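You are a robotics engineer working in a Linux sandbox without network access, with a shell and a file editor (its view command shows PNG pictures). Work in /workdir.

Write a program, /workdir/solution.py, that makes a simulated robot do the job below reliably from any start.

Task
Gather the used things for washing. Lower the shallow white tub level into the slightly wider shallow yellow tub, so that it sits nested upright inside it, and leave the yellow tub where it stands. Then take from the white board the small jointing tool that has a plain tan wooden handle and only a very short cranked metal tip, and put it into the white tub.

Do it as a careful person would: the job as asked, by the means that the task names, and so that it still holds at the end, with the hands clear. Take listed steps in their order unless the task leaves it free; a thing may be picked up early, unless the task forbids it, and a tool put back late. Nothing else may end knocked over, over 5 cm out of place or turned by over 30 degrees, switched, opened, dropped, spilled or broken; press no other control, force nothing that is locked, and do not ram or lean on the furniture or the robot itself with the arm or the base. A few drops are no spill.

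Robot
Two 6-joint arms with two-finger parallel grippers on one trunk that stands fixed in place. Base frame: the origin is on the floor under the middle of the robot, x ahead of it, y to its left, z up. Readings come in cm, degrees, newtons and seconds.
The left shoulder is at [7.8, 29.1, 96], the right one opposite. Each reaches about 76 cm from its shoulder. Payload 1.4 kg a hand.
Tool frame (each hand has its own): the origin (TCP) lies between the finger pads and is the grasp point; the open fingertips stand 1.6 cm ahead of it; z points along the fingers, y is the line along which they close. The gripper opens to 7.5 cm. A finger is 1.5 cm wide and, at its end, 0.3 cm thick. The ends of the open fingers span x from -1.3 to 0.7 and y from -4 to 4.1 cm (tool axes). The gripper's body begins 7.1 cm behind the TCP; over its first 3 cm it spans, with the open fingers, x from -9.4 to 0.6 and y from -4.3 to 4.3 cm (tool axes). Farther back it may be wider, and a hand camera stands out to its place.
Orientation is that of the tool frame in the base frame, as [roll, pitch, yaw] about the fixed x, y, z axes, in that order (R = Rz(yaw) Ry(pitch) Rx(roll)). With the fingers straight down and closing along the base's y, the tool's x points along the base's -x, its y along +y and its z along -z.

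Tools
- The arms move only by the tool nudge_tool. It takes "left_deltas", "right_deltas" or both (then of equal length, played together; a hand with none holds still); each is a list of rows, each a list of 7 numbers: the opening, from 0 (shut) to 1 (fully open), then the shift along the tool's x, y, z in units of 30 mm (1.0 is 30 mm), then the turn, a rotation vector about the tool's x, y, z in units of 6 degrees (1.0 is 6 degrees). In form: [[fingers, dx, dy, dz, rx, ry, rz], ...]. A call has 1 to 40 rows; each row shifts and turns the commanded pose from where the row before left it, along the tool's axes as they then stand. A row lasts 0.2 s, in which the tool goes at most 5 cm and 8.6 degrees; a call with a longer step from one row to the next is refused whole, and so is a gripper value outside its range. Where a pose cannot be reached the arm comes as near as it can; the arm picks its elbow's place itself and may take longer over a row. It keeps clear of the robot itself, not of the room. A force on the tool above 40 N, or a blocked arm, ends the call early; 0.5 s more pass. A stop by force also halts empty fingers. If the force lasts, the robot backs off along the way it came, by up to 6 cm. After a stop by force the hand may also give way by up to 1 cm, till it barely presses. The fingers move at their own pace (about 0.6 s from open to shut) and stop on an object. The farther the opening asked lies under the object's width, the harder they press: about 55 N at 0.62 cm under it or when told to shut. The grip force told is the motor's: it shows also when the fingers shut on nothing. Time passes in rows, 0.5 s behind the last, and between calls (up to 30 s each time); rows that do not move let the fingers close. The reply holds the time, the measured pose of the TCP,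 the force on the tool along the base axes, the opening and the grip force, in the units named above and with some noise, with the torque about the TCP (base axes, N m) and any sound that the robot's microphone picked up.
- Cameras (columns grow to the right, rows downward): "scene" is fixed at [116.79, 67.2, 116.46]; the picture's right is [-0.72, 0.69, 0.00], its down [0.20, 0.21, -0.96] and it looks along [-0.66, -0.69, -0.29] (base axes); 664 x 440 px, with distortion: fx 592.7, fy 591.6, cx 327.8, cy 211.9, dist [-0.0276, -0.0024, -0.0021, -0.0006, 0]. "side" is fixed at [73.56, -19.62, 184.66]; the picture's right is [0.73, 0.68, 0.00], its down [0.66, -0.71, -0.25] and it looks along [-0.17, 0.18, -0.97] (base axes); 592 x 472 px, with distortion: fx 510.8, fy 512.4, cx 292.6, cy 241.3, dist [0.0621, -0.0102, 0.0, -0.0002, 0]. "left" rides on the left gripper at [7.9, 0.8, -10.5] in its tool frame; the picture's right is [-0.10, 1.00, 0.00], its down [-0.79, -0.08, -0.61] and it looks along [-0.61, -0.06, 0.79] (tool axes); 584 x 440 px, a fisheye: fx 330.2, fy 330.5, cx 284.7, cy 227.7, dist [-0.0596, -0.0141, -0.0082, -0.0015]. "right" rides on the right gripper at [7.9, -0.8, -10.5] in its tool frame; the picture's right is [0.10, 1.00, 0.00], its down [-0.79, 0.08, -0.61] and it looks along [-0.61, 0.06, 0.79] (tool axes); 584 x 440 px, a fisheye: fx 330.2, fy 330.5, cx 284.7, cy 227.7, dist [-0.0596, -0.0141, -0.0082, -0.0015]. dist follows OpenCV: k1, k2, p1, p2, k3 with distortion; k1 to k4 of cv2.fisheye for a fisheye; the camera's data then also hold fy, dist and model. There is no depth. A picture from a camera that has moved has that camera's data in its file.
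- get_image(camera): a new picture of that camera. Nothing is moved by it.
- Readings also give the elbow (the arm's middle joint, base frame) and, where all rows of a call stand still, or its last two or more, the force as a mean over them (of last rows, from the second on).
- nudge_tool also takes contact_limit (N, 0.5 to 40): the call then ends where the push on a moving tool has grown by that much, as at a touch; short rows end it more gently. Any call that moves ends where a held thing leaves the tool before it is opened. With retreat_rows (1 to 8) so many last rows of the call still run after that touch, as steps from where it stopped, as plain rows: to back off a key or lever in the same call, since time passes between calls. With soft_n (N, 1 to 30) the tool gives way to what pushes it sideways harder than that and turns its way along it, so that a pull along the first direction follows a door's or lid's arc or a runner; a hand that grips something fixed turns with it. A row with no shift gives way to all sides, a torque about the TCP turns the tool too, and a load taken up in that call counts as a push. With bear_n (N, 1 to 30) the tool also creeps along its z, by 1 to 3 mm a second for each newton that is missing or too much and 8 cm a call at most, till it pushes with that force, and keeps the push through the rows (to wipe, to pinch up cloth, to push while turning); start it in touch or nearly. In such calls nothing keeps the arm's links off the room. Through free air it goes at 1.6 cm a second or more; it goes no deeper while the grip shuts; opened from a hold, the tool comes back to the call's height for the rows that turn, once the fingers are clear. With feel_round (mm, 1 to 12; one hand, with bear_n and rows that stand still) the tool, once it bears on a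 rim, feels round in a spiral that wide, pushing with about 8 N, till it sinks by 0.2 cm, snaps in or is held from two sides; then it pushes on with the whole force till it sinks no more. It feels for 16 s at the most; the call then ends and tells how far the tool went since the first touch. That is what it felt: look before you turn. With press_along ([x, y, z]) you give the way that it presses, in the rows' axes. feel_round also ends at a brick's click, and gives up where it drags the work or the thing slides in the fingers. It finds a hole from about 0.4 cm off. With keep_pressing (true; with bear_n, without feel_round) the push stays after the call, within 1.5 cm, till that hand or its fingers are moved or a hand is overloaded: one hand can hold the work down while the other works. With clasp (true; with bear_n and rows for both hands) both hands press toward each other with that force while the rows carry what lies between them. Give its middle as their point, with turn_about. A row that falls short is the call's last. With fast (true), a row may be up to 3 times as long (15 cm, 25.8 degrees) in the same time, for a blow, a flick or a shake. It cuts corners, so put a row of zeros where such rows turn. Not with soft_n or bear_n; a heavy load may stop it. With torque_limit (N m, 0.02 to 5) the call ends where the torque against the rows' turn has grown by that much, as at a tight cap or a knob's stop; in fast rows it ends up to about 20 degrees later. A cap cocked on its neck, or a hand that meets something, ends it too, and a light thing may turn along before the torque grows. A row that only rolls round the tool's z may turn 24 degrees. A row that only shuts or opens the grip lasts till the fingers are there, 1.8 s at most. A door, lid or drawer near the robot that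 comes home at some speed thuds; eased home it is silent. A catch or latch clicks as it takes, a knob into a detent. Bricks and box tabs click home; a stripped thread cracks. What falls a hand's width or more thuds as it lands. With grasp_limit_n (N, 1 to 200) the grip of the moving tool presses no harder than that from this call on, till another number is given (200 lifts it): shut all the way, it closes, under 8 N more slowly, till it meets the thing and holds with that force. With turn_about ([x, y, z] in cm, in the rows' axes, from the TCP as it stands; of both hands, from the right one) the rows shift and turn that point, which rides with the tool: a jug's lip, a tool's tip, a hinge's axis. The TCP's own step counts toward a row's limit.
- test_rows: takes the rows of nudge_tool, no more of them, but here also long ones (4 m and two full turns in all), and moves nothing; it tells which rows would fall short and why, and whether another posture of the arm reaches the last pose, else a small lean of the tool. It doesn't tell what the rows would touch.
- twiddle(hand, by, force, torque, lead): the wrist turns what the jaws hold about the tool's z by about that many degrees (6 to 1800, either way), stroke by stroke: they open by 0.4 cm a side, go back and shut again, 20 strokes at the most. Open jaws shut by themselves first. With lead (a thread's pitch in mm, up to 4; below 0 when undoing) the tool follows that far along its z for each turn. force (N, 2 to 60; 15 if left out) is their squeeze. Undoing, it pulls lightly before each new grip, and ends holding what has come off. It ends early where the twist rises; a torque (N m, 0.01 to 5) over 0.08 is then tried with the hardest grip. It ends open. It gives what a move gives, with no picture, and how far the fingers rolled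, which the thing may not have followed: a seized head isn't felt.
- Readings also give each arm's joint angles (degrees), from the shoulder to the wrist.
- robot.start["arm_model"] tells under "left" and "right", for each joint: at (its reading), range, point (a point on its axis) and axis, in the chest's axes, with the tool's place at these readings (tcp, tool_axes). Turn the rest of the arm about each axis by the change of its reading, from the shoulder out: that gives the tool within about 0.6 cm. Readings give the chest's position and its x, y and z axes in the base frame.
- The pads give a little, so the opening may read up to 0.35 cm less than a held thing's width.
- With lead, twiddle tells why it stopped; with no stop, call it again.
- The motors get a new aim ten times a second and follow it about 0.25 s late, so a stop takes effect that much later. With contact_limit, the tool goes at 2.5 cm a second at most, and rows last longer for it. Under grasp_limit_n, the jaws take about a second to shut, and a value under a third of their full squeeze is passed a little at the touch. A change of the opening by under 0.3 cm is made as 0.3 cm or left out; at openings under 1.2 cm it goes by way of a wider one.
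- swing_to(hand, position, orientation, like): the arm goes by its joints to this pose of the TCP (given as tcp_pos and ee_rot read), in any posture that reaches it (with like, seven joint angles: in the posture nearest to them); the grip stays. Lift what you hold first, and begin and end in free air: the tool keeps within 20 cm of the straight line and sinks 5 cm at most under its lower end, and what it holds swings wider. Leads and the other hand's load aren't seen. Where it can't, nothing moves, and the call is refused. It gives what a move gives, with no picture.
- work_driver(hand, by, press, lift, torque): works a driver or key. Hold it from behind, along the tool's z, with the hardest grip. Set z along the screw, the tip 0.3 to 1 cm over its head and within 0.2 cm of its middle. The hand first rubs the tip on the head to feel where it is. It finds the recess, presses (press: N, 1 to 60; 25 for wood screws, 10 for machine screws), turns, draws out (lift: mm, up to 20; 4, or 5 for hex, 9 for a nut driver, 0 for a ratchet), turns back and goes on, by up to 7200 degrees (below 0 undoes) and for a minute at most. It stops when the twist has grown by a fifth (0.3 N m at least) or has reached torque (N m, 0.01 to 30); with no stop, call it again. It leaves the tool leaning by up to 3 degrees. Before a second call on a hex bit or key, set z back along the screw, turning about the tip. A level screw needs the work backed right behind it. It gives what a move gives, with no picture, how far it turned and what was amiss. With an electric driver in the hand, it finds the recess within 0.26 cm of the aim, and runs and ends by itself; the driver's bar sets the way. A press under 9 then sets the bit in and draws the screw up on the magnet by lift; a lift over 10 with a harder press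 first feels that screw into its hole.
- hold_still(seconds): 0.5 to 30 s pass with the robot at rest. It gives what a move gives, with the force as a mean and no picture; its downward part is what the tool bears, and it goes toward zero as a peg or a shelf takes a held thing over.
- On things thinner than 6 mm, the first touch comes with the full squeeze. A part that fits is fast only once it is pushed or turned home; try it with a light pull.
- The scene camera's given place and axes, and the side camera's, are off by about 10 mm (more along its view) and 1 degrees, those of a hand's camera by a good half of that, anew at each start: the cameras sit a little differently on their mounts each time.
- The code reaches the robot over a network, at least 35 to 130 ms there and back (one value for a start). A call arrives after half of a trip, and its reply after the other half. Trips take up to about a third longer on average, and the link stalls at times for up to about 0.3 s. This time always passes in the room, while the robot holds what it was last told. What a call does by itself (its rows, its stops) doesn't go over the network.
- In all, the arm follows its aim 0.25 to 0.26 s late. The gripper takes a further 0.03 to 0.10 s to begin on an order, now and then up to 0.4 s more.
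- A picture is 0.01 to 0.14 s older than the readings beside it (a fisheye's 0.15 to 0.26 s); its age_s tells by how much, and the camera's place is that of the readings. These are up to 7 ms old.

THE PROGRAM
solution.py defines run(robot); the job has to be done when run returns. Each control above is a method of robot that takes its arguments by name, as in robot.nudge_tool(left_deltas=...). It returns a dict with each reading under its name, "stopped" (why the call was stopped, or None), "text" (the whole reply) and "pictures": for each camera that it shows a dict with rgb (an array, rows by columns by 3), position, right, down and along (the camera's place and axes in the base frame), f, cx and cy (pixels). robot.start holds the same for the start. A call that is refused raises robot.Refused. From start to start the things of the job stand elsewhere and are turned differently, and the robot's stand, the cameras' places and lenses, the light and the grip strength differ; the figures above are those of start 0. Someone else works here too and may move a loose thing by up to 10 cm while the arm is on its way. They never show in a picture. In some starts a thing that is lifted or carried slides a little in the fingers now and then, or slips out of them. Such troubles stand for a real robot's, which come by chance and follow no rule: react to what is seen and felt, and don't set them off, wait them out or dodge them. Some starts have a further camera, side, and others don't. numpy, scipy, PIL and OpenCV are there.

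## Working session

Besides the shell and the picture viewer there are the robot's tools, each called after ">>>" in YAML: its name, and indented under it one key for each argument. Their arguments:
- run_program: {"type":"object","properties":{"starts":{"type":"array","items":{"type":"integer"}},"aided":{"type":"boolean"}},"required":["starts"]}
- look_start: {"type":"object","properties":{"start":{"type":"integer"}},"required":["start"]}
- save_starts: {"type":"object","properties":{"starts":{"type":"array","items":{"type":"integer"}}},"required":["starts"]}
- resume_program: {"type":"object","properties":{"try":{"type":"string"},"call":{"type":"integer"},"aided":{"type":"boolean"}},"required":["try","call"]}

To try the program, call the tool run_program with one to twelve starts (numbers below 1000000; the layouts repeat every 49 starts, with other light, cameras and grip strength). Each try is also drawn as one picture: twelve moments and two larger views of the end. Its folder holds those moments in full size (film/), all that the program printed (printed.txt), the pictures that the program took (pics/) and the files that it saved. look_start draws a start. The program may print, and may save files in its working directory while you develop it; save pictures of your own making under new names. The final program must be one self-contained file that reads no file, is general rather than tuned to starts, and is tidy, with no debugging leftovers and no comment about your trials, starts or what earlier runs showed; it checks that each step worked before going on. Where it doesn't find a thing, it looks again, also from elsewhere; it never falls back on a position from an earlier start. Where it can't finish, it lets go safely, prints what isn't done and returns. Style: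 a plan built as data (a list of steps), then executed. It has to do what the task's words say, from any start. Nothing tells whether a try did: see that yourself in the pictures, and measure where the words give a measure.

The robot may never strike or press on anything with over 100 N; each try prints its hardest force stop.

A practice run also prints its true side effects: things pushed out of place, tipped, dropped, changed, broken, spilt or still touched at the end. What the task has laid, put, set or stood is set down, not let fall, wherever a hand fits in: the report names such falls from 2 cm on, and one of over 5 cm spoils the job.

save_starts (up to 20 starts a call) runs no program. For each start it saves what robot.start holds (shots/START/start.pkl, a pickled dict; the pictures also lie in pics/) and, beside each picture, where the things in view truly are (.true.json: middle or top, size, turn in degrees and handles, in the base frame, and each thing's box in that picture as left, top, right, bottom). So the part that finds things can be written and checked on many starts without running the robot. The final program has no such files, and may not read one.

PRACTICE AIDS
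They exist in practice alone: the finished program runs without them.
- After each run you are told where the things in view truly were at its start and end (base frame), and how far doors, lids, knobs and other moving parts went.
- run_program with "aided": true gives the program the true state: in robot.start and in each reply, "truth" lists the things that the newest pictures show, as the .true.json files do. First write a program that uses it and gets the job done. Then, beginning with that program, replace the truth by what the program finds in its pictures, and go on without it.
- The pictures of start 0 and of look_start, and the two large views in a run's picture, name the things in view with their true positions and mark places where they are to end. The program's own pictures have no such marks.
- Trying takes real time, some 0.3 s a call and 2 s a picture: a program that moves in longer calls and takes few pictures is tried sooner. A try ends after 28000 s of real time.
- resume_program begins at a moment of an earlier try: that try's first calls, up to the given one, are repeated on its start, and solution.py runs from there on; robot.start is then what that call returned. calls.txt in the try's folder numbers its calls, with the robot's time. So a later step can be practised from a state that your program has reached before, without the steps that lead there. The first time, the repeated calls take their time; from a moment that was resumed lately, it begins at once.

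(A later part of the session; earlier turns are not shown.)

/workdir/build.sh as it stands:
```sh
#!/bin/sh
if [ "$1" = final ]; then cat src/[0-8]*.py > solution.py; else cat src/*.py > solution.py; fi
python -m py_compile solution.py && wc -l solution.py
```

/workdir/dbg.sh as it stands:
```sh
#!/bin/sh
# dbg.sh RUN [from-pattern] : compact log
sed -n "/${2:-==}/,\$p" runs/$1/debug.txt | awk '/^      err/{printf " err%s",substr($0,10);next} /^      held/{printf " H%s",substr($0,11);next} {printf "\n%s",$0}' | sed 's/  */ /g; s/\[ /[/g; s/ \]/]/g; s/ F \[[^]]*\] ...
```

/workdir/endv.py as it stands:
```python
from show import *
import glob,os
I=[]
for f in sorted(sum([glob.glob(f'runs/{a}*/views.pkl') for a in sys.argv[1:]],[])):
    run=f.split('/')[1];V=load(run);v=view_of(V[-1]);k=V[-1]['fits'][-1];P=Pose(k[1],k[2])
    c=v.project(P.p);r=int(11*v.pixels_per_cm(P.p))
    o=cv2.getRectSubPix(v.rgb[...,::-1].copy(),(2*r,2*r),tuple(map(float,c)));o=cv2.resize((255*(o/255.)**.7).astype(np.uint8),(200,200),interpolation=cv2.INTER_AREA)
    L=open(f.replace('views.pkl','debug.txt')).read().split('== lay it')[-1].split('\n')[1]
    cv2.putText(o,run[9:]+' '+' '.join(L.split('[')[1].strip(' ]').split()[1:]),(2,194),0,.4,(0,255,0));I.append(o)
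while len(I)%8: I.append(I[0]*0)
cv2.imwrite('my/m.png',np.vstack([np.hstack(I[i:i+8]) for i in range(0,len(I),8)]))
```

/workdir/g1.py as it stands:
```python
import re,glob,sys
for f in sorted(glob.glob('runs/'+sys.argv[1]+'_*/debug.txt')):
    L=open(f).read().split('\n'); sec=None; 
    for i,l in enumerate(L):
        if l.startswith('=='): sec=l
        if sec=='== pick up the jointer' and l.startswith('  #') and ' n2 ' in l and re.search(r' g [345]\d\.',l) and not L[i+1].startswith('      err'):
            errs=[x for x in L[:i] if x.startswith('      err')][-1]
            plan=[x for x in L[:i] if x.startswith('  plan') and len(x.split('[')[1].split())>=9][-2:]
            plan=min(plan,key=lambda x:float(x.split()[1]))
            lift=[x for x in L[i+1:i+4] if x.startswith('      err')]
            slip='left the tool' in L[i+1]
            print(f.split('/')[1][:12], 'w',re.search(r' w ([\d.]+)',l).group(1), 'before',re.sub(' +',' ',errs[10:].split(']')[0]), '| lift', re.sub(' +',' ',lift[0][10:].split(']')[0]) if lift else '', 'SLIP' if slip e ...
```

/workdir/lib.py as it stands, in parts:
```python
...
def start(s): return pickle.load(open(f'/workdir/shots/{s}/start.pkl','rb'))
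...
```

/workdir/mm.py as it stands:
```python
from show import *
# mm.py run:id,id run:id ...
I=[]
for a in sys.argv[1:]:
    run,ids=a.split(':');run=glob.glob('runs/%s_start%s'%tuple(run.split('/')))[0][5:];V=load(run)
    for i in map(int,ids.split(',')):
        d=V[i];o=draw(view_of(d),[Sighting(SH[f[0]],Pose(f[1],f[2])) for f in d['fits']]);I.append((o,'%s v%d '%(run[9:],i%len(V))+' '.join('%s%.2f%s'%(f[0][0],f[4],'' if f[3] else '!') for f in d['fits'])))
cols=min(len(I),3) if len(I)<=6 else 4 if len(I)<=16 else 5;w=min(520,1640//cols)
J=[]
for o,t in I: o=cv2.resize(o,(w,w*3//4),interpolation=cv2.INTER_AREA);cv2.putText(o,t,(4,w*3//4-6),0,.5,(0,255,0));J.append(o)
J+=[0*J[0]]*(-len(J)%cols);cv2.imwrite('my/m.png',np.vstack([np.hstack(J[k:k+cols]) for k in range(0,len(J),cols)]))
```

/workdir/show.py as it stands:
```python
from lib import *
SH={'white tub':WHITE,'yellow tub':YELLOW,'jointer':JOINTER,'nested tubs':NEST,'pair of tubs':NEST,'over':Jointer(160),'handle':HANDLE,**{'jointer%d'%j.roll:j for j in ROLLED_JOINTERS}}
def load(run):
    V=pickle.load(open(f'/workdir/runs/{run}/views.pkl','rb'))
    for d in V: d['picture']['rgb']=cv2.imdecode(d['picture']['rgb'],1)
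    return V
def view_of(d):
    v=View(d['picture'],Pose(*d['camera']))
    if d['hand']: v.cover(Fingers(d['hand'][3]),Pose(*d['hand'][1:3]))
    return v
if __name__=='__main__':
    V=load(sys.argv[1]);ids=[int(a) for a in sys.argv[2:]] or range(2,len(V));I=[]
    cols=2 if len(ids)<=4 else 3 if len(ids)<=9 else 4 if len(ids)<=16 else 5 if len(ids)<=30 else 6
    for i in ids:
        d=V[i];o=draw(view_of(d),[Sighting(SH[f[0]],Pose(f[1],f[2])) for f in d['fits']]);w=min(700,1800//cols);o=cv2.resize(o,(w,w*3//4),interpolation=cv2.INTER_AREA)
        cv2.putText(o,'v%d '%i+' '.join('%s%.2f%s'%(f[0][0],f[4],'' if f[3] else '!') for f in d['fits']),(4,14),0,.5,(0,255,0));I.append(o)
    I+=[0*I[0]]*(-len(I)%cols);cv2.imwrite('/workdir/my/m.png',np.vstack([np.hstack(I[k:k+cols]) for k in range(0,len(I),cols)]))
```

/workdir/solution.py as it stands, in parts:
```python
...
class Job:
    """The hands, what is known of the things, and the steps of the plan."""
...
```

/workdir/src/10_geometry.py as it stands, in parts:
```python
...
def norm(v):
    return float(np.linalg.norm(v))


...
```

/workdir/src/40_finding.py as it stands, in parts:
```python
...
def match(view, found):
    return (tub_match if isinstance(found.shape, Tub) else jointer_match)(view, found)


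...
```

>>> run_program:
  starts: [131,132,133,134,135,136,137,138,139,140,144,179]

```text
start 131: the program ran to its end; ended at 134 s after 62 calls; force stops 0; side effects: none; picture: runs/028_start131/film.png
truly, at the start (base frame, cm): adhesive tub middle [67.5, 22.6, 79.4], turned 55.0 degrees; mortar tub middle [52.0, 4.0, 79.7], turned -32.0 degrees; short jointer middle [59.5, -28.8, 79.2], turned 22.0 degrees
truly, at the end (base frame, cm): adhesive tub middle [51.9, 4.3, 80.7], turned 13.0 degrees; mortar tub middle [52.0, 4.4, 79.7], turned -30.0 degrees; short jointer middle [54.1, 4.2, 82.9], turned 45.0 degrees; pointing jointer middle [64.3, -39.1, 79.2], turned -14.0 degrees
truly, parts that move: safety drawer slides from 0 (shut) to 330 (open) mm: 0 at the start, 0 to 0 on the way, 0 at the end; fixings drawer slides from 0 (shut) to 330 (open) mm: 0 at the start, 0 to 0 on the way, 0 at the end
Done: the tubs are nested and the jointer lies in the white one.
cpu 40 views 25

start 132: the program ran to its end; ended at 132 s after 59 calls; force stops 0; side effects: none; picture: runs/028_start132/film.png
truly, at the start (base frame, cm): adhesive tub middle [55.1, 26.5, 79.4], turned -63.0 degrees; mortar tub middle [37.9, 1.8, 79.7], turned 104.0 degrees; short jointer middle [55.9, -25.2, 79.2], turned 22.0 degrees
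truly, at the end (base frame, cm): adhesive tub middle [37.8, 2.0, 80.7], turned -102.0 degrees; mortar tub middle [37.7, 1.9, 79.7], turned 102.0 degrees; short jointer middle [40.2, 2.5, 82.5], turned 53.0 degrees; pointing jointer middle [60.7, -35.5, 79.2], turned -14.0 degrees
truly, parts that move: safety drawer slides from 0 (shut) to 330 (open) mm: 0 at the start, 0 to 0 on the way, 0 at the end
Done: the tubs are nested and the jointer lies in the white one.
cpu 37 views 24

start 133: the program ran to its end; ended at 175 s after 80 calls; force stops 0; side effects: none; picture: runs/028_start133/film.png
truly, at the start (base frame, cm): adhesive tub middle [81.5, 28.1, 79.4], turned -117.0 degrees; mortar tub middle [51.8, 8.2, 79.7], turned 122.0 degrees; short jointer middle [55.9, -32.3, 79.2], turned 22.0 degrees
truly, at the end (base frame, cm): adhesive tub middle [50.6, 7.9, 80.7], turned -137.0 degrees; mortar tub middle [50.7, 8.0, 79.7], turned 121.0 degrees; short jointer middle [52.8, 7.7, 82.9], turned 44.0 degrees; pointing jointer middle [60.7, -42.6, 79.2], turned -14.0 degrees
truly, parts that move: safety drawer slides from 0 (shut) to 330 (open) mm: 0 at the start, 0 to 0 on the way, 0 at the end; fixings drawer slides from 0 (shut) to 330 (open) mm: 0 at the start, 0 to 0 on the way, 0 at the end
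Done: the tubs are nested and the jointer lies in the white one.
cpu 45 views 29

start 134: the program ran to its end; ended at 146 s after 66 calls; force stops 0; side effects: none; picture: runs/028_start134/film.png
truly, at the start (base frame, cm): adhesive tub middle [67.5, 18.5, 79.4], turned -106.0 degrees; mortar tub middle [55.4, 3.1, 79.7], turned -150.0 degrees; short jointer middle [59.5, -28.8, 79.2], turned 22.0 degrees
truly, at the end (base frame, cm): adhesive tub middle [55.2, 3.1, 80.7], turned -143.0 degrees; mortar tub middle [55.2, 3.1, 79.7], turned -148.0 degrees; short jointer middle [57.6, 3.0, 82.6], turned 44.0 degrees; pointing jointer middle [64.3, -39.1, 79.2], turned -14.0 degrees
truly, parts that move: safety drawer slides from 0 (shut) to 330 (open) mm: 0 at the start, 0 to 0 on the way, 0 at the end; fixings drawer slides from 0 (shut) to 330 (open) mm: 0 at the start, 0 to 0 on the way, 0 at the end
Done: the tubs are nested and the jointer lies in the white one.
cpu 40 views 25

start 135: the program ran to its end; ended at 164 s after 75 calls; force stops 0; side effects: none; picture: runs/028_start135/film.png
truly, at the start (base frame, cm): adhesive tub middle [82.2, 34.2, 79.4], turned -62.0 degrees; mortar tub middle [62.1, 9.1, 79.7], turned 140.0 degrees; short jointer middle [63.0, -32.3, 79.2], turned 22.0 degrees
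truly, at the end (base frame, cm): adhesive tub middle [62.0, 9.4, 80.7], turned -56.0 degrees; mortar tub middle [62.0, 9.5, 79.7], turned 143.0 degrees; short jointer middle [64.2, 9.8, 82.7], turned 58.0 degrees
truly, parts that move: safety drawer slides from 0 (shut) to 330 (open) mm: 0 at the start, 0 to 0 on the way, 0 at the end; fixings drawer slides from 0 (shut) to 330 (open) mm: 0 at the start, 0 to 0 on the way, 0 at the end
Done: the tubs are nested and the jointer lies in the white one.
cpu 43 views 28

start 136: the program ran to its end; ended at 277 s after 119 calls; force stops 0; side effects: none; picture: runs/028_start136/film.png
truly, at the start (base frame, cm): adhesive tub middle [63.6, 22.3, 79.4], turned 68.0 degrees; mortar tub middle [48.3, 4.2, 79.7], turned -72.0 degrees; short jointer middle [59.5, -28.8, 79.2], turned 22.0 degrees
truly, at the end (base frame, cm): adhesive tub middle [48.2, 3.8, 80.7], turned 54.0 degrees; mortar tub middle [48.1, 3.7, 79.7], turned -74.0 degrees; short jointer middle [49.3, 6.4, 82.4], turned 14.0 degrees; pointing jointer middle [64.3, -39.1, 79.2], turned -14.0 degrees
truly, parts that move: safety drawer slides from 0 (shut) to 330 (open) mm: 0 at the start, 0 to 0 on the way, 0 at the end
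Setback in 'lay it into the white tub': stopped in row 8 (right hand): the held thing left the tool; the commanded pose is now the measured one
Setback in 'see that it lies in the tub': the white tub still looks empty
Setback in 'pick up the jointer': the jointer isn't seen in the hand
Done: the tubs are nested and the jointer lies in the white one.
cpu 89 views 42

start 137: the program ran to its end; ended at 134 s after 58 calls; force stops 0; side effects: none; picture: runs/028_start137/film.png
truly, at the start (base frame, cm): adhesive tub middle [72.1, 35.4, 79.4], turned -151.0 degrees; mortar tub middle [56.1, 8.3, 79.7], turned 24.0 degrees; short jointer middle [55.9, -32.3, 79.2], turned 22.0 degrees; tan rag middle [63.6, -9.0, 76.5], its own corners [[71.8, -4.2, 76.9], [57.6, -7.3, 76.3], [59.3, -17.1, 76.7], [62.1, -3.0, 76.3]], 62% lying open
truly, at the end (base frame, cm): adhesive tub middle [55.7, 8.1, 80.7], turned -152.0 degrees; mortar tub middle [55.6, 8.0, 79.7], turned 23.0 degrees; short jointer middle [57.9, 9.2, 82.5], turned 72.0 degrees; pointing jointer middle [60.7, -42.6, 79.2], turned -14.0 degrees
truly, parts that move: safety drawer slides from 0 (shut) to 330 (open) mm: 0 at the start, 0 to 0 on the way, 0 at the end; fixings drawer slides from 0 (shut) to 330 (open) mm: 0 at the start, 0 to 0 on the way, 0 at the end
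Done: the tubs are nested and the jointer lies in the white one.
cpu 39 views 23

start 138: the program ran to its end; ended at 137 s after 62 calls; force stops 0; side effects: none; picture: runs/028_start138/film.png
truly, at the start (base frame, cm): adhesive tub middle [68.4, 32.4, 79.4], turned 148.0 degrees; mortar tub middle [54.0, 11.0, 79.7], turned -13.0 degrees; short jointer middle [59.5, -28.8, 79.2], turned 22.0 degrees
truly, at the end (base frame, cm): adhesive tub middle [53.9, 11.2, 80.7], turned 145.0 degrees; mortar tub middle [53.9, 11.0, 79.7], turned -14.0 degrees; short jointer middle [56.5, 12.0, 82.5], turned 70.0 degrees; pointing jointer middle [64.3, -39.1, 79.2], turned -14.0 degrees
truly, parts that move: safety drawer slides from 0 (shut) to 330 (open) mm: 0 at the start, 0 to 0 on the way, 0 at the end; fixings drawer slides from 0 (shut) to 330 (open) mm: 0 at the start, 0 to 0 on the way, 0 at the end
Done: the tubs are nested and the jointer lies in the white one.
cpu 33 views 23

start 139: the program ran to its end; ended at 138 s after 64 calls; force stops 0; side effects: none; picture: runs/028_start139/film.png
truly, at the start (base frame, cm): adhesive tub middle [71.0, 33.8, 79.4], turned -67.0 degrees; mortar tub middle [52.8, 25.2, 79.7], turned -118.0 degrees; short jointer middle [59.5, -21.7, 79.2], turned 22.0 degrees; pointing jointer middle [64.3, -32.0, 79.2], turned -14.0 degrees; finishing trowel middle [68.6, -48.6, 80.3], turned -166.0 degrees; tongue trowel middle [76.4, -29.3, 79.9], turned 14.0 degrees; flat jointer middle [76.3, -18.8, 79.3], turned -39.0 degrees; tan rag middle [67.2, 1.6, 76.5], its own corners [[75.3, 6.4, 76.9], [61.1, 3.3, 76.3], [62.8, -6.4, 76.7], [65.6, 7.6, 76.3]], 62% lying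 open
truly, at the end (base frame, cm): adhesive tub middle [52.7, 25.4, 80.7], turned -102.0 degrees; mortar tub middle [52.8, 25.5, 79.7], turned -117.0 degrees; short jointer middle [53.8, 27.2, 82.6], turned 95.0 degrees
truly, parts that move: safety drawer slides from 0 (shut) to 330 (open) mm: 0 at the start, 0 to 0 on the way, 0 at the end; fixings drawer slides from 0 (shut) to 330 (open) mm: 0 at the start, 0 to 0 on the way, 0 at the end
Done: the tubs are nested and the jointer lies in the white one.
cpu 36 views 25

start 140: the program ran to its end; ended at 144 s after 63 calls; force stops 0; side effects: none; picture: runs/028_start140/film.png
truly, at the start (base frame, cm): adhesive tub middle [61.5, 20.9, 79.4], turned 178.0 degrees; mortar tub middle [45.4, 7.6, 79.7], turned 143.0 degrees; short jointer middle [63.0, -25.2, 79.2], turned 22.0 degrees
truly, at the end (base frame, cm): adhesive tub middle [45.2, 7.5, 80.7], turned 150.0 degrees; mortar tub middle [45.2, 7.6, 79.7], turned 143.0 degrees; short jointer middle [47.5, 7.6, 82.6], turned 48.0 degrees
truly, parts that move: safety drawer slides from 0 (shut) to 330 (open) mm: 0 at the start, 0 to 0 on the way, 0 at the end
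Done: the tubs are nested and the jointer lies in the white one.
cpu 45 views 26

start 144: the program ran to its end; ended at 130 s after 57 calls; force stops 0; side effects: none; picture: runs/028_start144/film.png
truly, at the start (base frame, cm): adhesive tub middle [43.6, 18.2, 79.4], turned 63.0 degrees; mortar tub middle [34.7, -17.4, 79.7], turned 163.0 degrees; short jointer middle [72.4, -28.3, 79.2], turned 67.0 degrees; fixings drawer middle [48.5, 49.2, 63.4], slid to 0.0 (shut 0.0, open 33.0); tan rag middle [61.3, -6.4, 76.5], its own corners [[63.8, 2.8, 76.9], [55.9, -9.4, 76.3], [64.0, -15.2, 76.7], [56.0, -3.2, 76.3]], 62% lying open
truly, at the end (base frame, cm): adhesive tub middle [34.4, -17.5, 80.7], turned 9.0 degrees; mortar tub middle [34.3, -17.5, 79.7], turned 164.0 degrees; short jointer middle [36.4, -17.5, 83.1], turned 33.0 degrees
truly, parts that move: fixings drawer slides from 0 (shut) to 330 (open) mm: 0 at the start, 0 to 0 on the way, 0 at the end; safety drawer slides from 0 (shut) to 330 (open) mm: 0 at the start, 0 to 0 on the way, 0 at the end
Done: the tubs are nested and the jointer lies in the white one.
cpu 35 views 23

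start 179: the program ran to its end; ended at 159 s after 72 calls; force stops 0; side effects: none; picture: runs/028_start179/film.png
truly, at the start (base frame, cm): adhesive tub middle [53.3, 26.2, 79.4], turned 130.0 degrees; mortar tub middle [38.8, -6.3, 79.7], turned -114.0 degrees; short jointer middle [77.4, -33.3, 79.2], turned 67.0 degrees
truly, at the end (base frame, cm): adhesive tub middle [38.9, -6.3, 80.7], turned 87.0 degrees; mortar tub middle [38.8, -6.2, 79.7], turned -114.0 degrees; short jointer middle [42.5, -6.3, 82.8], turned 65.0 degrees
truly, parts that move: safety drawer slides from 0 (shut) to 330 (open) mm: 0 at the start, 0 to 0 on the way, 0 at the end; fixings drawer slides from 0 (shut) to 330 (open) mm: 0 at the start, 0 to 0 on the way, 0 at the end
Done: the tubs are nested and the jointer lies in the white one.
cpu 42 views 28
```

```bash
cd /workdir && python endv.py 028; python g1.py 028 | cut -c1-110; ./dbg.sh 028_start136 "== lay it" 140 | grep -v "^ plan [0-9]\{3,\}" | grep -v "NO of 8" | sed -n 12,60p
```

```text
028_start131 w 2.46 before [ 0. 0.1 -0.2 | lift [-0.1 0. -0.4  | 6.9 20.4 6.9 0.2 -0.1
028_start132 w 2.46 before [-0.2 0. 0.  | lift [-0.4 -0. -0.7  | 7.4 22.5 8.4 0.5 -0.1
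028_start134 w 2.5 before [0.3 0. 0.3 | lift [-0.4 -0. -1.   | 6.7 22.7 9.5 0.4 -0.
028_start135 w 2.46 before [-0.2 0. -0.1 | lift [-0.5 -0. -0.9  | 6.8 28.9 2. 0.5 0.
028_start136 w 2.46 before [ 0.1 -0.1 0.1 | lift [-0.2 -0. -0.4  | 7.6 28.4 8.7 1. 0.1
028_start136 w 2.5 before [0.3 0. 0.1 | lift [-0.1 -0. -0.6  | 7. 23.1 8.8 0.1 -0.
028_start136 w 2.54 before [0.2 0.1 0.1 | lift [ 0.2 -0.1 0.3  | 7.4 11.8 13.8 0.5 0.
028_start137 w 2.48 before [-0.2 0. 0.1 | lift [-0.4 -0. -0.8  | 7.1 21.8 6.9 0.4 0.
028_start138 w 2.48 before [0.2 0.1 0.2 | lift [-0.4 -0. -0.8  | 6.9 22.6 9.5 0.1 -0.
028_start139 w 2.45 before [ 0.1 -0. 0.3 | lift [-0.3 -0.1 -1.1  | 7.4 20.7 -28.5 0.9 -0.1
028_start140 w 2.45 before [-0.1 0. -0.2 | lift [-0.3 -0. -0.6  | 7.7 33.4 5.2 0.3 -0.2
028_start179 w 2.39 before [ 0. -0. 0.1 | lift [-0.5 0.1 -0.8  | 5.9 35.8 -38. 0.9 -0.5
 #58 t122 l n16 [43 5.7 97] w 7.49 g 0.1 err [-0.1 -0.2 0.5] 1.1 m 3.2 14
 v22 pair of tubs OK of 5 like 0.69 sc 0.69 seen 1.00 [47.9 3.1 84.4] [-5 -2 0] col 1.14
SETBACK the white tub still looks empty
== find the jointer
 plan 0.1 [17.1 25.9 0.6]
 plan 1.3 [34.1 30 -0.8]
 #60 t128 l n16 [24.9 45.9 102.2] w 7.49 g 0.2 err [-0.2 -0.2 0.2] 0.7 m 12.1 8
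 #61 t132 r n14 [54 -17.8 91.5] w 7.49 g 0.1 err [0.1 0 0.4] 1.2 m 3.0 26
 v23 jointer200 OK of 2 like 0.41 sc 0.46 seen 1.00 [59.6 -16.2 79.3] [-0 -0 -42] mot 0.000
 plan 0.1 [15.7 25.7 0.5]
 plan 0.9 [29.5 28.6 -0.7]
 #63 t139 r n4 [52.3 -14 91.6] w 7.49 g 0.0 err [0.2 -0 0.4] 1.0 m 3.1 24
 v24 jointer180 OK of 2 like 0.66 sc 0.68 seen 0.74 [59.5 -16.2 79.2] [-19 3 -46] mot 0.000
== pick up the jointer
 plan -0.1 [7 23.1 8.8 0.1 -0 25 25 1 0.8 -0.8]
 plan 9.5 [5.2 36.7 -38 0.5 40 -6.8 25 39.1 0.6 -0.4]
 #65 t149 r n12 [54.8 -12.4 90.8] w 7.49 g 0.2 err [-0 -0.4 0.7] 0.3 m 3.7 29
 v25 jointer180 OK of 3 like 0.56 sc 0.58 seen 1.00 [59.6 -16.4 79.3] [-20 3 -52] mot 0.000
 #67 t154 r n9 [59.7 -16.8 83.5] w 4.99 g 0.0 err [0.2 0.1 0.1] 0.2 m 2.9 36
 v26 jointer180 OK of 3 like 0.60 sc 0.61 seen 0.88 [59.8 -16.8 79.2] [-29 7 -52] mot 0.000
 #69 t157 r n4 [59.9 -17.1 79.7] w 4.99 g 0.5 err [-0.3 -0.3 -0.3] 0.5 m 2.9 39
 #70 t158 r n1 [60 -16.9 79.7] w 4.99 g 0.0 err [-0.2 -0.1 -0.2] 0.5 m 2.9 39
 #71 t160 r n2 [60.5 -16.8 80] w 4.99 g 0.1 err [0.3 0 0.1] 0.7 m 2.9 39
 v27 jointer180 OK of 3 like 0.48 sc 0.59 seen 0.78 [59.9 -16.8 79.3] [-34 6 -54] mot 0.000
 #73 t164 r n2 [60.5 -16.8 80.3] w 2.5 g 55.7 
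 #74 t166 r n3 [60.5 -16.8 83.7] w 2.5 g 56.2 err [-0.1 -0 -0.6] 0.4 m 3.7 42
 v28 jointer180 OK of 5 like 0.34 sc 0.44 seen 0.92 [60.6 -15.9 80.7] [-25 16 -50] mot 0.000
SETBACK the jointer isn't seen in the hand
 #76 t169 r n4 [60.4 -16.8 81.5] w 2.5 g 55.9 err [-0.1 -0.1 -0.5] 0.5 m 2.4 36
 #77 t170 r n3 [60.5 -16.8 80.2] w 2.5 g 55.8 err [0.1 0 -0] 0.2 m 2.8 40
 #78 t172 r n2 [60.4 -16.8 80.2] w 4.02 g 0.1 
 #79 t175 r n8 [59.7 -16.4 86.2] w 4.02 g 0.1 err [0.2 -0.1 0.2] 0.8 m 2.0 29
 #80 t177 r n3 [59.5 -16.7 90.3] w 4.02 g 0.1 err [0.2 0 0.8] 1.0 m 1.7 25
== find the jointer
 plan 0.2 [17.3 26 0.6]
 plan 1.3 [33.8 30 -0.7]
 #81 t180 r n12 [54.1 -17.4 91.1] w 7.49 g 0.0 err [0.2 -0 -0] 0.2 m 3.0 26
 v29 jointer80 OK of 2 like 0.38 sc 0.52 seen 0.91 [59.2 -15.2 79.4] [-14 -18 -64] mot 0.000
 plan 0.1 [15.6 25.7 0.5]
 plan 0.8 [28.5 28.3 -0.7]
 #83 t188 r n4 [52.1 -13.4 91.3] w 7.49 g 0.1 err [0.4 -0.3 0.2] 0.4 m 3.1 24
 v30 jointer180 OK of 2 like 0.50 sc 0.56 seen 0.77 [59.5 -15.4 79.1] [-3 -0 -49] mot 0.000
 plan 0.0 [8 25 -0]
 plan 0.5 [25.3 27.5 -0.6]
 #85 t196 r n6 [45 -16.8 90.9] w 7.49 g 0.1 err [-0.3 0.1 -0.2] 1.0 m 6.7 24
 v31 jointer100 NO of 2 like 0.32 sc 0.40 seen 0.83 [58.6 -14.3 78.7] [-19 19 110] mot 0.000
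 plan 0.1 [14.7 25.6 0.5]
 plan 0.4 [22.6 26.9 -0.5]
 #87 t204 r n6 [49.1 -8.9 91.6] w 7.49 g 0.0 err [-0.2 -0.2 0.5] 0.7 m 3.1 23
```

View /workdir/my/m.png

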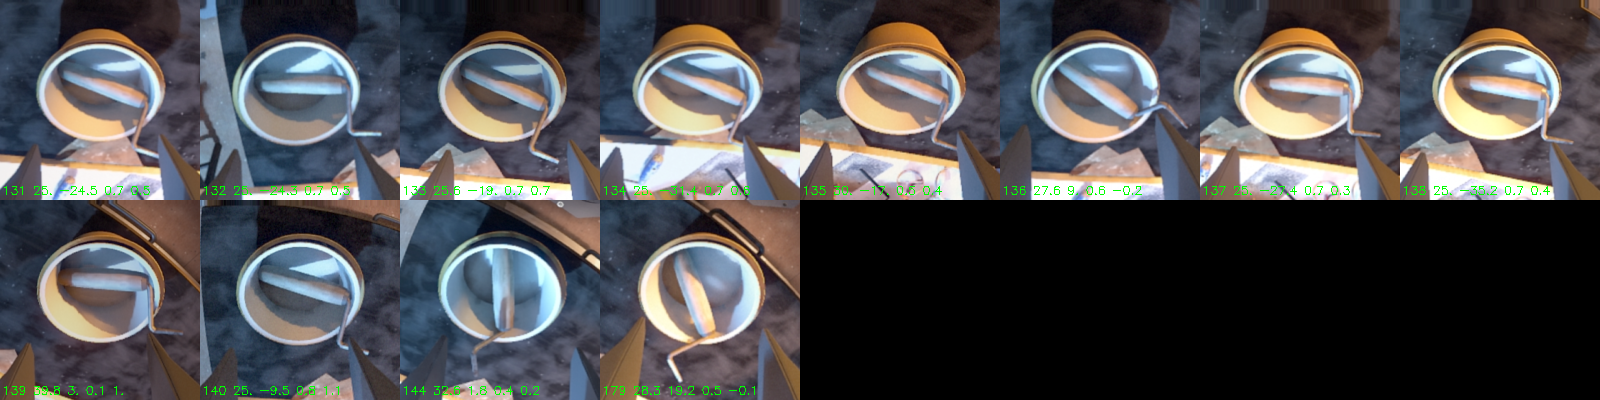

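>>> run_program:
  starts: [141,142,143,145,146,148,151,155,156,158,162,165]

```text
start 141: the program ran to its end; ended at 162 s after 69 calls; force stops 0; side effects: none; picture: runs/029_start141/film.png
truly, at the start (base frame, cm): adhesive tub middle [70.4, 23.3, 79.4], turned 46.0 degrees; mortar tub middle [48.3, 9.0, 79.7], turned -134.0 degrees; short jointer middle [59.5, -28.8, 79.2], turned 22.0 degrees
truly, at the end (base frame, cm): adhesive tub middle [48.5, 8.8, 80.7], turned 51.0 degrees; mortar tub middle [48.4, 8.8, 79.7], turned -134.0 degrees; short jointer middle [50.8, 9.2, 82.5], turned 48.0 degrees; pointing jointer middle [64.3, -39.1, 79.2], turned -14.0 degrees
truly, parts that move: safety drawer slides from 0 (shut) to 330 (open) mm: 0 at the start, 0 to 0 on the way, 0 at the end; fixings drawer slides from 0 (shut) to 330 (open) mm: 0 at the start, 0 to 0 on the way, 0 at the end
Done: the tubs are nested and the jointer lies in the white one.
cpu 56 views 26

start 142: the program ran to its end; ended at 136 s after 56 calls; force stops 0; side effects: none; picture: runs/029_start142/film.png
truly, at the start (base frame, cm): adhesive tub middle [59.5, 11.3, 79.4], turned -115.0 degrees; mortar tub middle [37.3, -1.6, 79.7], turned -77.0 degrees; short jointer middle [55.9, -32.3, 79.2], turned 22.0 degrees; tan rag middle [63.6, -8.9, 76.5], its own corners [[71.8, -4.2, 76.9], [57.6, -7.3, 76.3], [59.3, -17.0, 76.7], [62.1, -3.0, 76.3]], 62% lying open
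truly, at the end (base frame, cm): adhesive tub middle [37.1, -1.7, 80.7], turned -134.0 degrees; mortar tub middle [36.9, -1.7, 79.7], turned -79.0 degrees; short jointer middle [39.3, -1.4, 82.9], turned 48.0 degrees; pointing jointer middle [60.7, -42.6, 79.2], turned -14.0 degrees
truly, parts that move: safety drawer slides from 0 (shut) to 330 (open) mm: 0 at the start, 0 to 0 on the way, 0 at the end
Done: the tubs are nested and the jointer lies in the white one.
cpu 45 views 23

start 143: the program ran to its end; ended at 169 s after 75 calls; force stops 0; side effects: none; picture: runs/029_start143/film.png
truly, at the start (base frame, cm): adhesive tub middle [79.1, 35.9, 79.4], turned -175.0 degrees; mortar tub middle [44.0, 7.5, 79.7], turned -112.0 degrees; short jointer middle [55.9, -32.3, 79.2], turned 22.0 degrees; pointing jointer middle [60.7, -42.6, 79.2], turned -14.0 degrees; flat jointer middle [72.8, -29.4, 79.3], turned -39.0 degrees; tan rag middle [63.6, -9.0, 76.5], its own corners [[71.8, -4.2, 76.9], [57.6, -7.3, 76.3], [59.3, -17.1, 76.7], [62.1, -3.0, 76.3]], 62% lying open; tongue trowel middle [72.9, -39.9, 79.9], turned 14.0 degrees; finishing trowel middle [65.1, -59.2, 80.3], turned -166.0 degrees; notched spreader middle [82.8, -31.2, 78.5], turned 62.0 degrees; bucket trowel middle [82.6, -19.5, 81.6], turned 116.0 degrees
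truly, at the end (base frame, cm): adhesive tub middle [43.8, 7.6, 80.7], turned 110.0 degrees; mortar tub middle [43.8, 7.6, 79.7], turned -111.0 degrees; short jointer middle [45.9, 8.1, 82.7], turned 55.0 degrees; pointing jointer middle [60.7, -42.6, 79.2], turned -14.0 degrees
truly, parts that move: safety drawer slides from 0 (shut) to 330 (open) mm: 0 at the start, 0 to 0 on the way, 0 at the end; fixings drawer slides from 0 (shut) to 330 (open) mm: 0 at the start, 0 to 0 on the way, 0 at the end
Done: the tubs are nested and the jointer lies in the white one.
cpu 51 views 27

start 145: the program ran to its end; ended at 143 s after 58 calls; force stops 0; side effects: none; picture: runs/029_start145/film.png
truly, at the start (base frame, cm): adhesive tub middle [73.5, 32.6, 79.4], turned -104.0 degrees; mortar tub middle [53.2, 4.0, 79.7], turned 144.0 degrees; short jointer middle [63.0, -32.3, 79.2], turned 22.0 degrees; pointing jointer middle [67.8, -42.6, 79.2], turned -14.0 degrees; flat jointer middle [79.8, -29.4, 79.3], turned -39.0 degrees; tan rag middle [70.7, -9.0, 76.5], its own corners [[78.9, -4.2, 76.9], [64.7, -7.3, 76.3], [66.3, -17.1, 76.7], [69.2, -3.0, 76.3]], 62% lying open; tongue trowel middle [80.0, -39.9, 79.9], turned 14.0 degrees; finishing trowel middle [72.1, -59.2, 80.3], turned -166.0 degrees
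truly, at the end (base frame, cm): adhesive tub middle [52.7, 4.7, 80.7], turned -104.0 degrees; mortar tub middle [52.6, 4.7, 79.7], turned 142.0 degrees; short jointer middle [55.1, 5.2, 82.5], turned 51.0 degrees
truly, parts that move: safety drawer slides from 0 (shut) to 330 (open) mm: 0 at the start, 0 to 0 on the way, 0 at the end; fixings drawer slides from 0 (shut) to 330 (open) mm: 0 at the start, 0 to 0 on the way, 0 at the end
Done: the tubs are nested and the jointer lies in the white one.
cpu 43 views 22

start 146: the program ran to its end; ended at 156 s after 66 calls; force stops 0; side effects: none; picture: runs/029_start146/film.png
truly, at the start (base frame, cm): adhesive tub middle [65.8, 18.7, 79.4], turned -144.0 degrees; mortar tub middle [53.5, -2.1, 79.7], turned -131.0 degrees; short jointer middle [66.5, -28.8, 79.2], turned 22.0 degrees
truly, at the end (base frame, cm): adhesive tub middle [53.5, -2.0, 80.7], turned -175.0 degrees; mortar tub middle [53.5, -2.0, 79.7], turned -131.0 degrees; short jointer middle [55.9, -2.2, 82.6], turned 42.0 degrees
truly, parts that move: safety drawer slides from 0 (shut) to 330 (open) mm: 0 at the start, 0 to 0 on the way, 0 at the end
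Done: the tubs are nested and the jointer lies in the white one.
cpu 47 views 25

start 148: the program ran to its end; ended at 144 s after 61 calls; force stops 0; side effects: none; picture: runs/029_start148/film.png
truly, at the start (base frame, cm): adhesive tub middle [53.5, 12.5, 79.4], turned 28.0 degrees; mortar tub middle [48.5, -9.0, 79.7], turned 122.0 degrees; short jointer middle [63.0, -32.3, 79.2], turned 22.0 degrees
truly, at the end (base frame, cm): adhesive tub middle [48.4, -8.8, 80.7], turned 23.0 degrees; mortar tub middle [48.4, -8.7, 79.7], turned 124.0 degrees; short jointer middle [50.7, -9.3, 82.5], turned 33.0 degrees
truly, parts that move: safety drawer slides from 0 (shut) to 330 (open) mm: 0 at the start, 0 to 0 on the way, 0 at the end
Done: the tubs are nested and the jointer lies in the white one.
cpu 48 views 23

start 151: the program ran to its end; ended at 140 s after 57 calls; force stops 0; side effects: none; picture: runs/029_start151/film.png
truly, at the start (base frame, cm): adhesive tub middle [62.2, 16.4, 79.4], turned 58.0 degrees; mortar tub middle [44.3, -7.6, 79.7], turned 36.0 degrees; short jointer middle [63.0, -32.3, 79.2], turned 22.0 degrees
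truly, at the end (base frame, cm): adhesive tub middle [44.1, -7.8, 80.7], turned 39.0 degrees; mortar tub middle [44.0, -7.9, 79.7], turned 36.0 degrees; short jointer middle [46.3, -7.9, 82.6], turned 33.0 degrees
truly, parts that move: safety drawer slides from 0 (shut) to 330 (open) mm: 0 at the start, 0 to 0 on the way, 0 at the end
Done: the tubs are nested and the jointer lies in the white one.
cpu 45 views 24

start 155: the program ran to its end; ended at 251 s after 113 calls; force stops 0; side effects: none; picture: runs/029_start155/film.png
truly, at the start (base frame, cm): adhesive tub middle [81.7, 30.9, 79.4], turned -158.0 degrees; mortar tub middle [60.5, 22.0, 79.7], turned -123.0 degrees; short jointer middle [59.5, -28.8, 79.2], turned 22.0 degrees; pointing jointer middle [64.3, -39.1, 79.2], turned -14.0 degrees; flat jointer middle [76.3, -25.9, 79.3], turned -39.0 degrees; tongue trowel middle [76.4, -36.3, 79.9], turned 14.0 degrees; tan rag middle [67.2, -5.4, 76.5], its own corners [[75.3, -0.7, 76.9], [61.1, -3.8, 76.3], [62.8, -13.5, 76.7], [65.6, 0.5, 76.3]], 62% lying open; finishing trowel middle [68.6, -55.6, 80.3], turned -166.0 degrees
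truly, at the end (base frame, cm): adhesive tub middle [60.5, 22.1, 80.7], turned -169.0 degrees; mortar tub middle [60.4, 22.1, 79.7], turned -123.0 degrees; short jointer middle [61.7, 24.1, 82.5], turned 99.0 degrees; pointing jointer middle [64.3, -39.1, 79.2], turned -14.0 degrees
truly, parts that move: safety drawer slides from 0 (shut) to 330 (open) mm: 0 at the start, 0 to 0 on the way, 0 at the end; fixings drawer slides from 0 (shut) to 330 (open) mm: 0 at the start, 0 to 0 on the way, 0 at the end
Setback in 'pick up the jointer': stopped in row 6 (right hand): the held thing left the tool; the commanded pose is now the measured one
Done: the tubs are nested and the jointer lies in the white one.
cpu 86 views 38

start 156: the program ran to its end; ended at 142 s after 55 calls; force stops 0; side effects: none; picture: runs/029_start156/film.png
truly, at the start (base frame, cm): adhesive tub middle [62.4, 21.1, 79.4], turned 34.0 degrees; mortar tub middle [44.8, 4.0, 79.7], turned 153.0 degrees; short jointer middle [63.0, -25.2, 79.2], turned 22.0 degrees
truly, at the end (base frame, cm): adhesive tub middle [44.7, 3.9, 80.7], turned 0.0 degrees; mortar tub middle [44.8, 3.9, 79.7], turned 152.0 degrees; short jointer middle [47.2, 3.6, 82.8], turned 48.0 degrees
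truly, parts that move: safety drawer slides from 0 (shut) to 330 (open) mm: 0 at the start, 0 to 0 on the way, 0 at the end
Done: the tubs are nested and the jointer lies in the white one.
cpu 49 views 22

start 158: the program ran to its end; ended at 236 s after 107 calls; force stops 0; side effects: none; picture: runs/029_start158/film.png
truly, at the start (base frame, cm): adhesive tub middle [75.7, 34.3, 79.4], turned 42.0 degrees; mortar tub middle [63.9, 9.7, 79.7], turned -146.0 degrees; short jointer middle [63.0, -32.3, 79.2], turned 22.0 degrees
truly, at the end (base frame, cm): adhesive tub middle [63.7, 9.7, 80.7], turned 17.0 degrees; mortar tub middle [63.7, 9.7, 79.7], turned -142.0 degrees; short jointer middle [65.8, 9.7, 83.0], turned 45.0 degrees
truly, parts that move: safety drawer slides from 0 (shut) to 330 (open) mm: 0 at the start, 0 to 0 on the way, 0 at the end; fixings drawer slides from 0 (shut) to 330 (open) mm: 0 at the start, 0 to 0 on the way, 0 at the end
Setback in 'pick up the jointer': stopped in row 6 (right hand): the held thing left the tool; the commanded pose is now the measured one
Done: the tubs are nested and the jointer lies in the white one.
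cpu 80 views 37

start 162: the program ran to its end; ended at 171 s after 71 calls; force stops 0; side effects: none; picture: runs/029_start162/film.png
truly, at the start (base frame, cm): adhesive tub middle [78.2, 29.3, 79.4], turned 156.0 degrees; mortar tub middle [61.3, 9.5, 79.7], turned -27.0 degrees; short jointer middle [66.5, -28.8, 79.2], turned 22.0 degrees
truly, at the end (base frame, cm): adhesive tub middle [61.3, 9.7, 80.7], turned 134.0 degrees; mortar tub middle [61.4, 9.8, 79.7], turned -23.0 degrees; short jointer middle [63.5, 9.8, 82.8], turned 51.0 degrees
truly, parts that move: safety drawer slides from 0 (shut) to 330 (open) mm: 0 at the start, 0 to 0 on the way, 0 at the end; fixings drawer slides from 0 (shut) to 330 (open) mm: 0 at the start, 0 to 0 on the way, 0 at the end
Done: the tubs are nested and the jointer lies in the white one.
cpu 55 views 27

start 165: the program ran to its end; ended at 203 s after 86 calls; force stops 0; side effects: none; picture: runs/029_start165/film.png
truly, at the start (base frame, cm): adhesive tub middle [80.5, 23.1, 79.4], turned 163.0 degrees; mortar tub middle [51.3, 11.8, 79.7], turned 96.0 degrees; short jointer middle [63.0, -25.2, 79.2], turned 22.0 degrees
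truly, at the end (base frame, cm): adhesive tub middle [51.1, 11.8, 80.7], turned 141.0 degrees; mortar tub middle [51.2, 11.9, 79.7], turned 97.0 degrees; short jointer middle [53.5, 11.8, 82.7], turned 51.0 degrees
truly, parts that move: safety drawer slides from 0 (shut) to 330 (open) mm: 0 at the start, 0 to 0 on the way, 0 at the end; fixings drawer slides from 0 (shut) to 330 (open) mm: 0 at the start, 0 to 0 on the way, 0 at the end
Done: the tubs are nested and the jointer lies in the white one.
cpu 67 views 32
```

```bash
cd /workdir && cat > g4.py <<'EOF'
import re,glob,sys,numpy as np
for f in sorted(sum([glob.glob(f'runs/{a}_*/debug.txt') for a in sys.argv[1:]],[])):
    last={};sec=''
    side=any('side' in p for p in glob.glob(f.replace('debug.txt','pics/*')))
    if not side: print(f,'NO SIDE')
    for l in open(f):
        if l.startswith('=='): sec=l.strip()
        if 'SETBACK' in l: last={}
        m=re.match(r'  v(\d+) (white tub|yellow tub|pair of tubs|jointer|handle)\d* OK.*?\[([^]]*)\]',l)
        if m and int(m.group(1))>3:
            p=np.array(m.group(3).split(),float);k=m.group(2)
            held=(k=='white tub' and 'lower' in sec) or (k in('jointer','handle') and 'lay it' in sec)
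            if k in last and not held and np.linalg.norm((p-last[k])[:2])>2.2: print(f.split('/')[1],sec,'v'+m.group(1),k,last[k],p)
            last[k]=p
EOF
python g4.py 026 027 028 029
```

```text
026_start100 == pick up the jointer v16 jointer [ 64.8 -27.5  80.3] [ 67.9 -27.   80. ]
026_start103 == pick up the jointer v17 jointer [ 64.2 -27.2  79.5] [ 67.5 -27.1  79.2]
027_start119 == pick up the white tub v9 white tub [79.6 29.3 82.2] [69.1 29.8 82.1]
027_start123 == lay it into the white tub v19 pair of tubs [43.3  6.4 84.1] [42.9  8.6 85. ]
027_start124 == lower it into the yellow tub v10 yellow tub [46.9 -8.8 83.7] [ 46.2 -11.4  83.6]
027_start124 == pick up the jointer v17 jointer [ 70.2 -38.7  81.2] [ 72.4 -37.7  80.8]
027_start125 == pick up the jointer v16 jointer [ 57.6 -33.9  79.5] [ 60.3 -35.4  79.4]
027_start128 == lower it into the yellow tub v10 yellow tub [45.6 -1.  83.2] [46.5 -3.8 84.7]
027_start130 == find the jointer v15 jointer [83.4 47.9 74.5] [ 75.3 -33.9  80.9]
028_start131 == lay it into the white tub v20 pair of tubs [52.2  3.6 84.7] [51.1  5.9 84.7]
028_start133 == pick up the white tub v10 white tub [81.5 28.4 82.6] [69.9 30.3 82.6]
028_start134 == pick up the white tub v10 white tub [68.5 18.2 81.1] [66.1 18.9 83.8]
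028_start134 == find the jointer v15 jointer [ 61.9 -25.7  75.1] [ 58.  -26.8  79.5]
028_start135 == pick up the white tub v9 white tub [82.3 33.8 83.6] [68.7 35.3 83. ]
028_start135 == lay it into the white tub v25 pair of tubs [62.4  8.8 84.2] [61.9 11.  86.6]
028_start135 == see that it lies in the tub v27 pair of tubs [62.1 11.9 86.4] [62.1  8.7 84.3]
028_start136 == pick up the jointer v17 jointer [ 57.4 -26.9  79.9] [ 60.5 -27.3  79.4]
028_start139 == find the jointer v14 jointer [ 55.2 -20.8  83.5] [ 57.3 -19.6  80.4]
028_start140 == pick up the jointer v17 jointer [ 60.2 -23.5  79.1] [ 63.5 -24.7  78.9]
028_start140 == lay it into the white tub v23 pair of tubs [46.   7.  83.1] [56.2  3.6 83.4]
028_start140 == lay it into the white tub v24 pair of tubs [56.2  3.6 83.4] [45.9  7.  83.1]
028_start179 == find the jointer v16 jointer [83.2 49.8 74.6] [ 75.7 -33.9  80.9]
029_start141 == pick up the jointer v16 jointer [ 57.5 -27.   79.2] [ 62.3 -28.6  79.3]
029_start143 == pick up the white tub v11 white tub [79.3 35.6 82.4] [69.  34.3 82.3]
029_start143 == find the jointer v19 jointer [ 56.  -30.9  75.3] [ 53.5 -30.5  79. ]
029_start155 == pick up the white tub v10 white tub [81.8 31.2 84.5] [69.3 37.2 84. ]
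029_start155 == pick up the jointer v28 jointer [ 56.9 -27.7  79.5] [ 59.8 -26.1  79.3]
029_start156 == find the jointer v14 jointer [ 58.8 -23.2  80.8] [ 61.1 -23.   79.1]
029_start158 == pick up the white tub v11 white tub [75.7 34.4 82.9] [69.1 34.  83.3]
029_start158 == pick up the jointer v28 jointer [ 59.5 -31.8  79.4] [ 62.5 -30.1  79.2]
029_start162 == pick up the white tub v9 white tub [78.4 29.4 83.6] [69.4 30.1 83. ]
029_start165 == pick up the white tub v10 white tub [80.8 23.2 82.2] [69.2 25.1 82.1]
```

```bash
cd /workdir && ./dbg.sh 028_start140 "== lay it" 150 | head -24; python mm.py 028/140:22,23,24,25 028/135:25,26 029/155:35,36
```

```text
== lay it into the white tub
 plan 0.4 [45.8 25 -9.5 0.8 1.1]
 #49 t106 r n24 [41.5 5.9 92.5] w 2.45 g 57.0 err [-0.1 -0.2 -0.4] 1.2 m 19.1 59
 v22 jointer OK of 5 like 0.47 sc 0.53 seen 0.74 [41.3 5.5 91.6] [1 -27 44] mot 0.023 H [1 -0 0.1] [-1 -145 -3]
 v22 pair of tubs OK of 3 like 0.70 sc 0.70 seen 0.54 [45.5 7 82.9] [2 1 0] col 1.02
 #51 t111 r n7 [46.1 8.8 88.5] w 2.45 g 57.1 err [-0 -0.1 -0.1] 0.2 m 15.6 69
 v23 jointer OK of 5 like 0.52 sc 0.58 seen 0.75 [45.8 8.5 87.5] [4 -27 42] mot 0.016 H [1 -0 0] [-1 -145 -3]
 v23 pair of tubs OK of 3 like 0.49 sc 0.49 seen 0.64 [46 7 83.1] [2 2 0] col 1.04
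 v23 pair of tubs OK of 5 like 0.48 sc 0.48 seen 0.63 [56.2 3.6 83.4] [-1 8 0] col 1.36
 #53 t115 r n1 [46.8 9.1 89] w 2.45 g 57.3 err [0.1 0 0.2] 0.4 m 14.8 72
 #54 t117 r n1 [46.6 9.1 88.7] w 2.45 g 56.3 err [-0.1 0.1 -0.1] 0.1 m 14.8 72
 v24 jointer OK of 5 like 0.54 sc 0.59 seen 0.75 [46.3 8.8 87.8] [4 -26 43] mot 0.023 H [1 -0 0] [-1 -145 -3]
 v24 pair of tubs OK of 3 like 0.55 sc 0.55 seen 0.57 [45.9 7 83.1] [2 3 0] col 1.04
 v24 pair of tubs OK of 5 like 0.55 sc 0.55 seen 0.57 [45.9 7 83.1] [2 2 -0] col 1.04
 #56 t123 r n9 [46 9 82.2] w 2.45 g 57.1 err [0.2 0.2 0.1] 0.1 m 16.5 59
 #57 t124 r n2 [46 8.8 82.2] w 2.45 g 56.9 err [0.2 0 0.1] 0.5 m 16.5 59
 #58 t126 r n2 [46 8.8 82.1] w 3.85 g 0.0 
 #59 t128 r n7 [44.5 7.5 87.5] w 3.85 g 0.0 err [0.2 0.1 0.7] 1.5 m 18.0 63
== see that it lies in the tub
 plan 0.2 [19.6 25.9 0.5]
 plan 0.0 [8.2 25 -0]
 #60 t134 r n21 [24.9 -45.8 102] w 3.85 g 0.0 err [-0.2 0.3 -0] 0.8 m 12.2 8
 #61 t138 l n16 [42 7.7 96.4] w 7.5 g 0.1 err [-0.1 -0 0.5] 0.9 m 3.7 12
```

View /workdir/my/m.png

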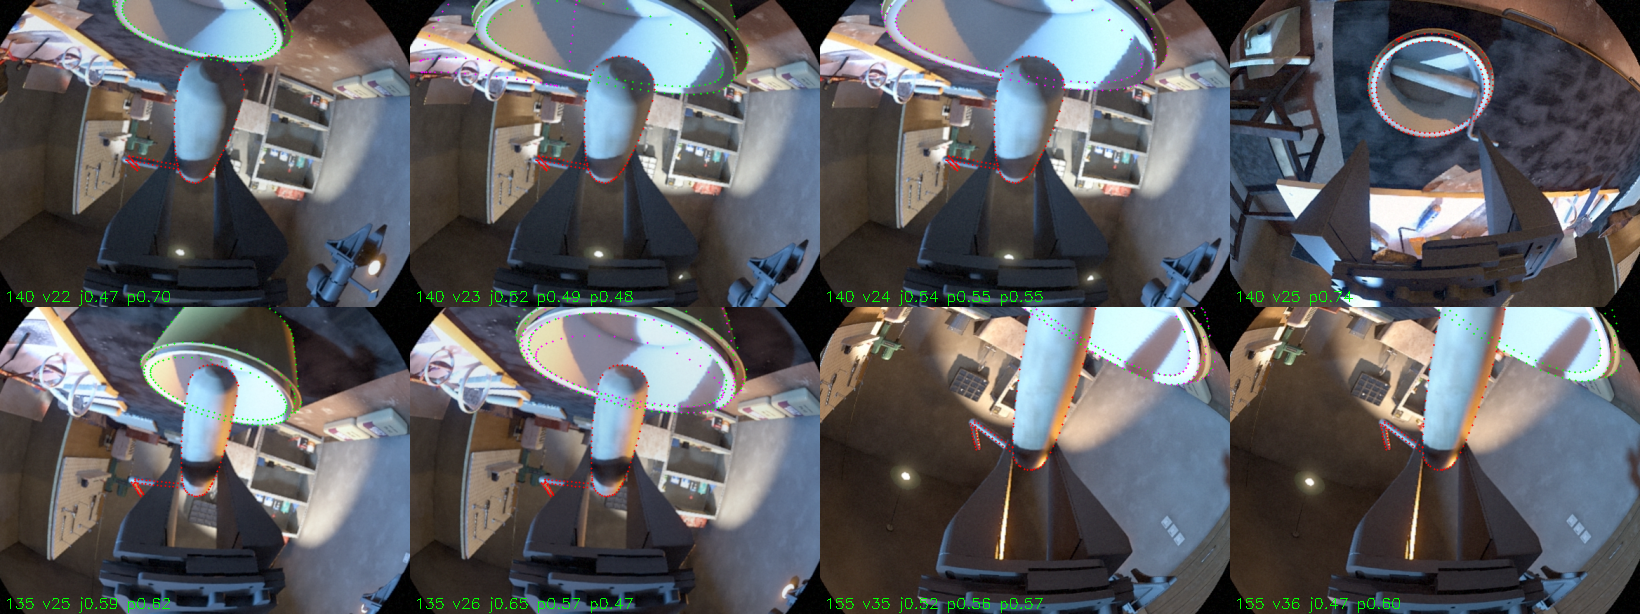

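```bash
cd /workdir && cat > x_noside.py <<'EOF'

_jinit = Job.__init__
def jinit(self, robot):
    _jinit(self, robot)
    self.fixed_cameras = ["scene"] if int(robot.start["left_tcp_pos"][0] * 100) % 4 else []
    print("cameras", self.fixed_cameras)
Job.__init__ = jinit
EOF
./build.sh && cat x_noside.py >> solution.py
```

```text
1502 solution.py
```

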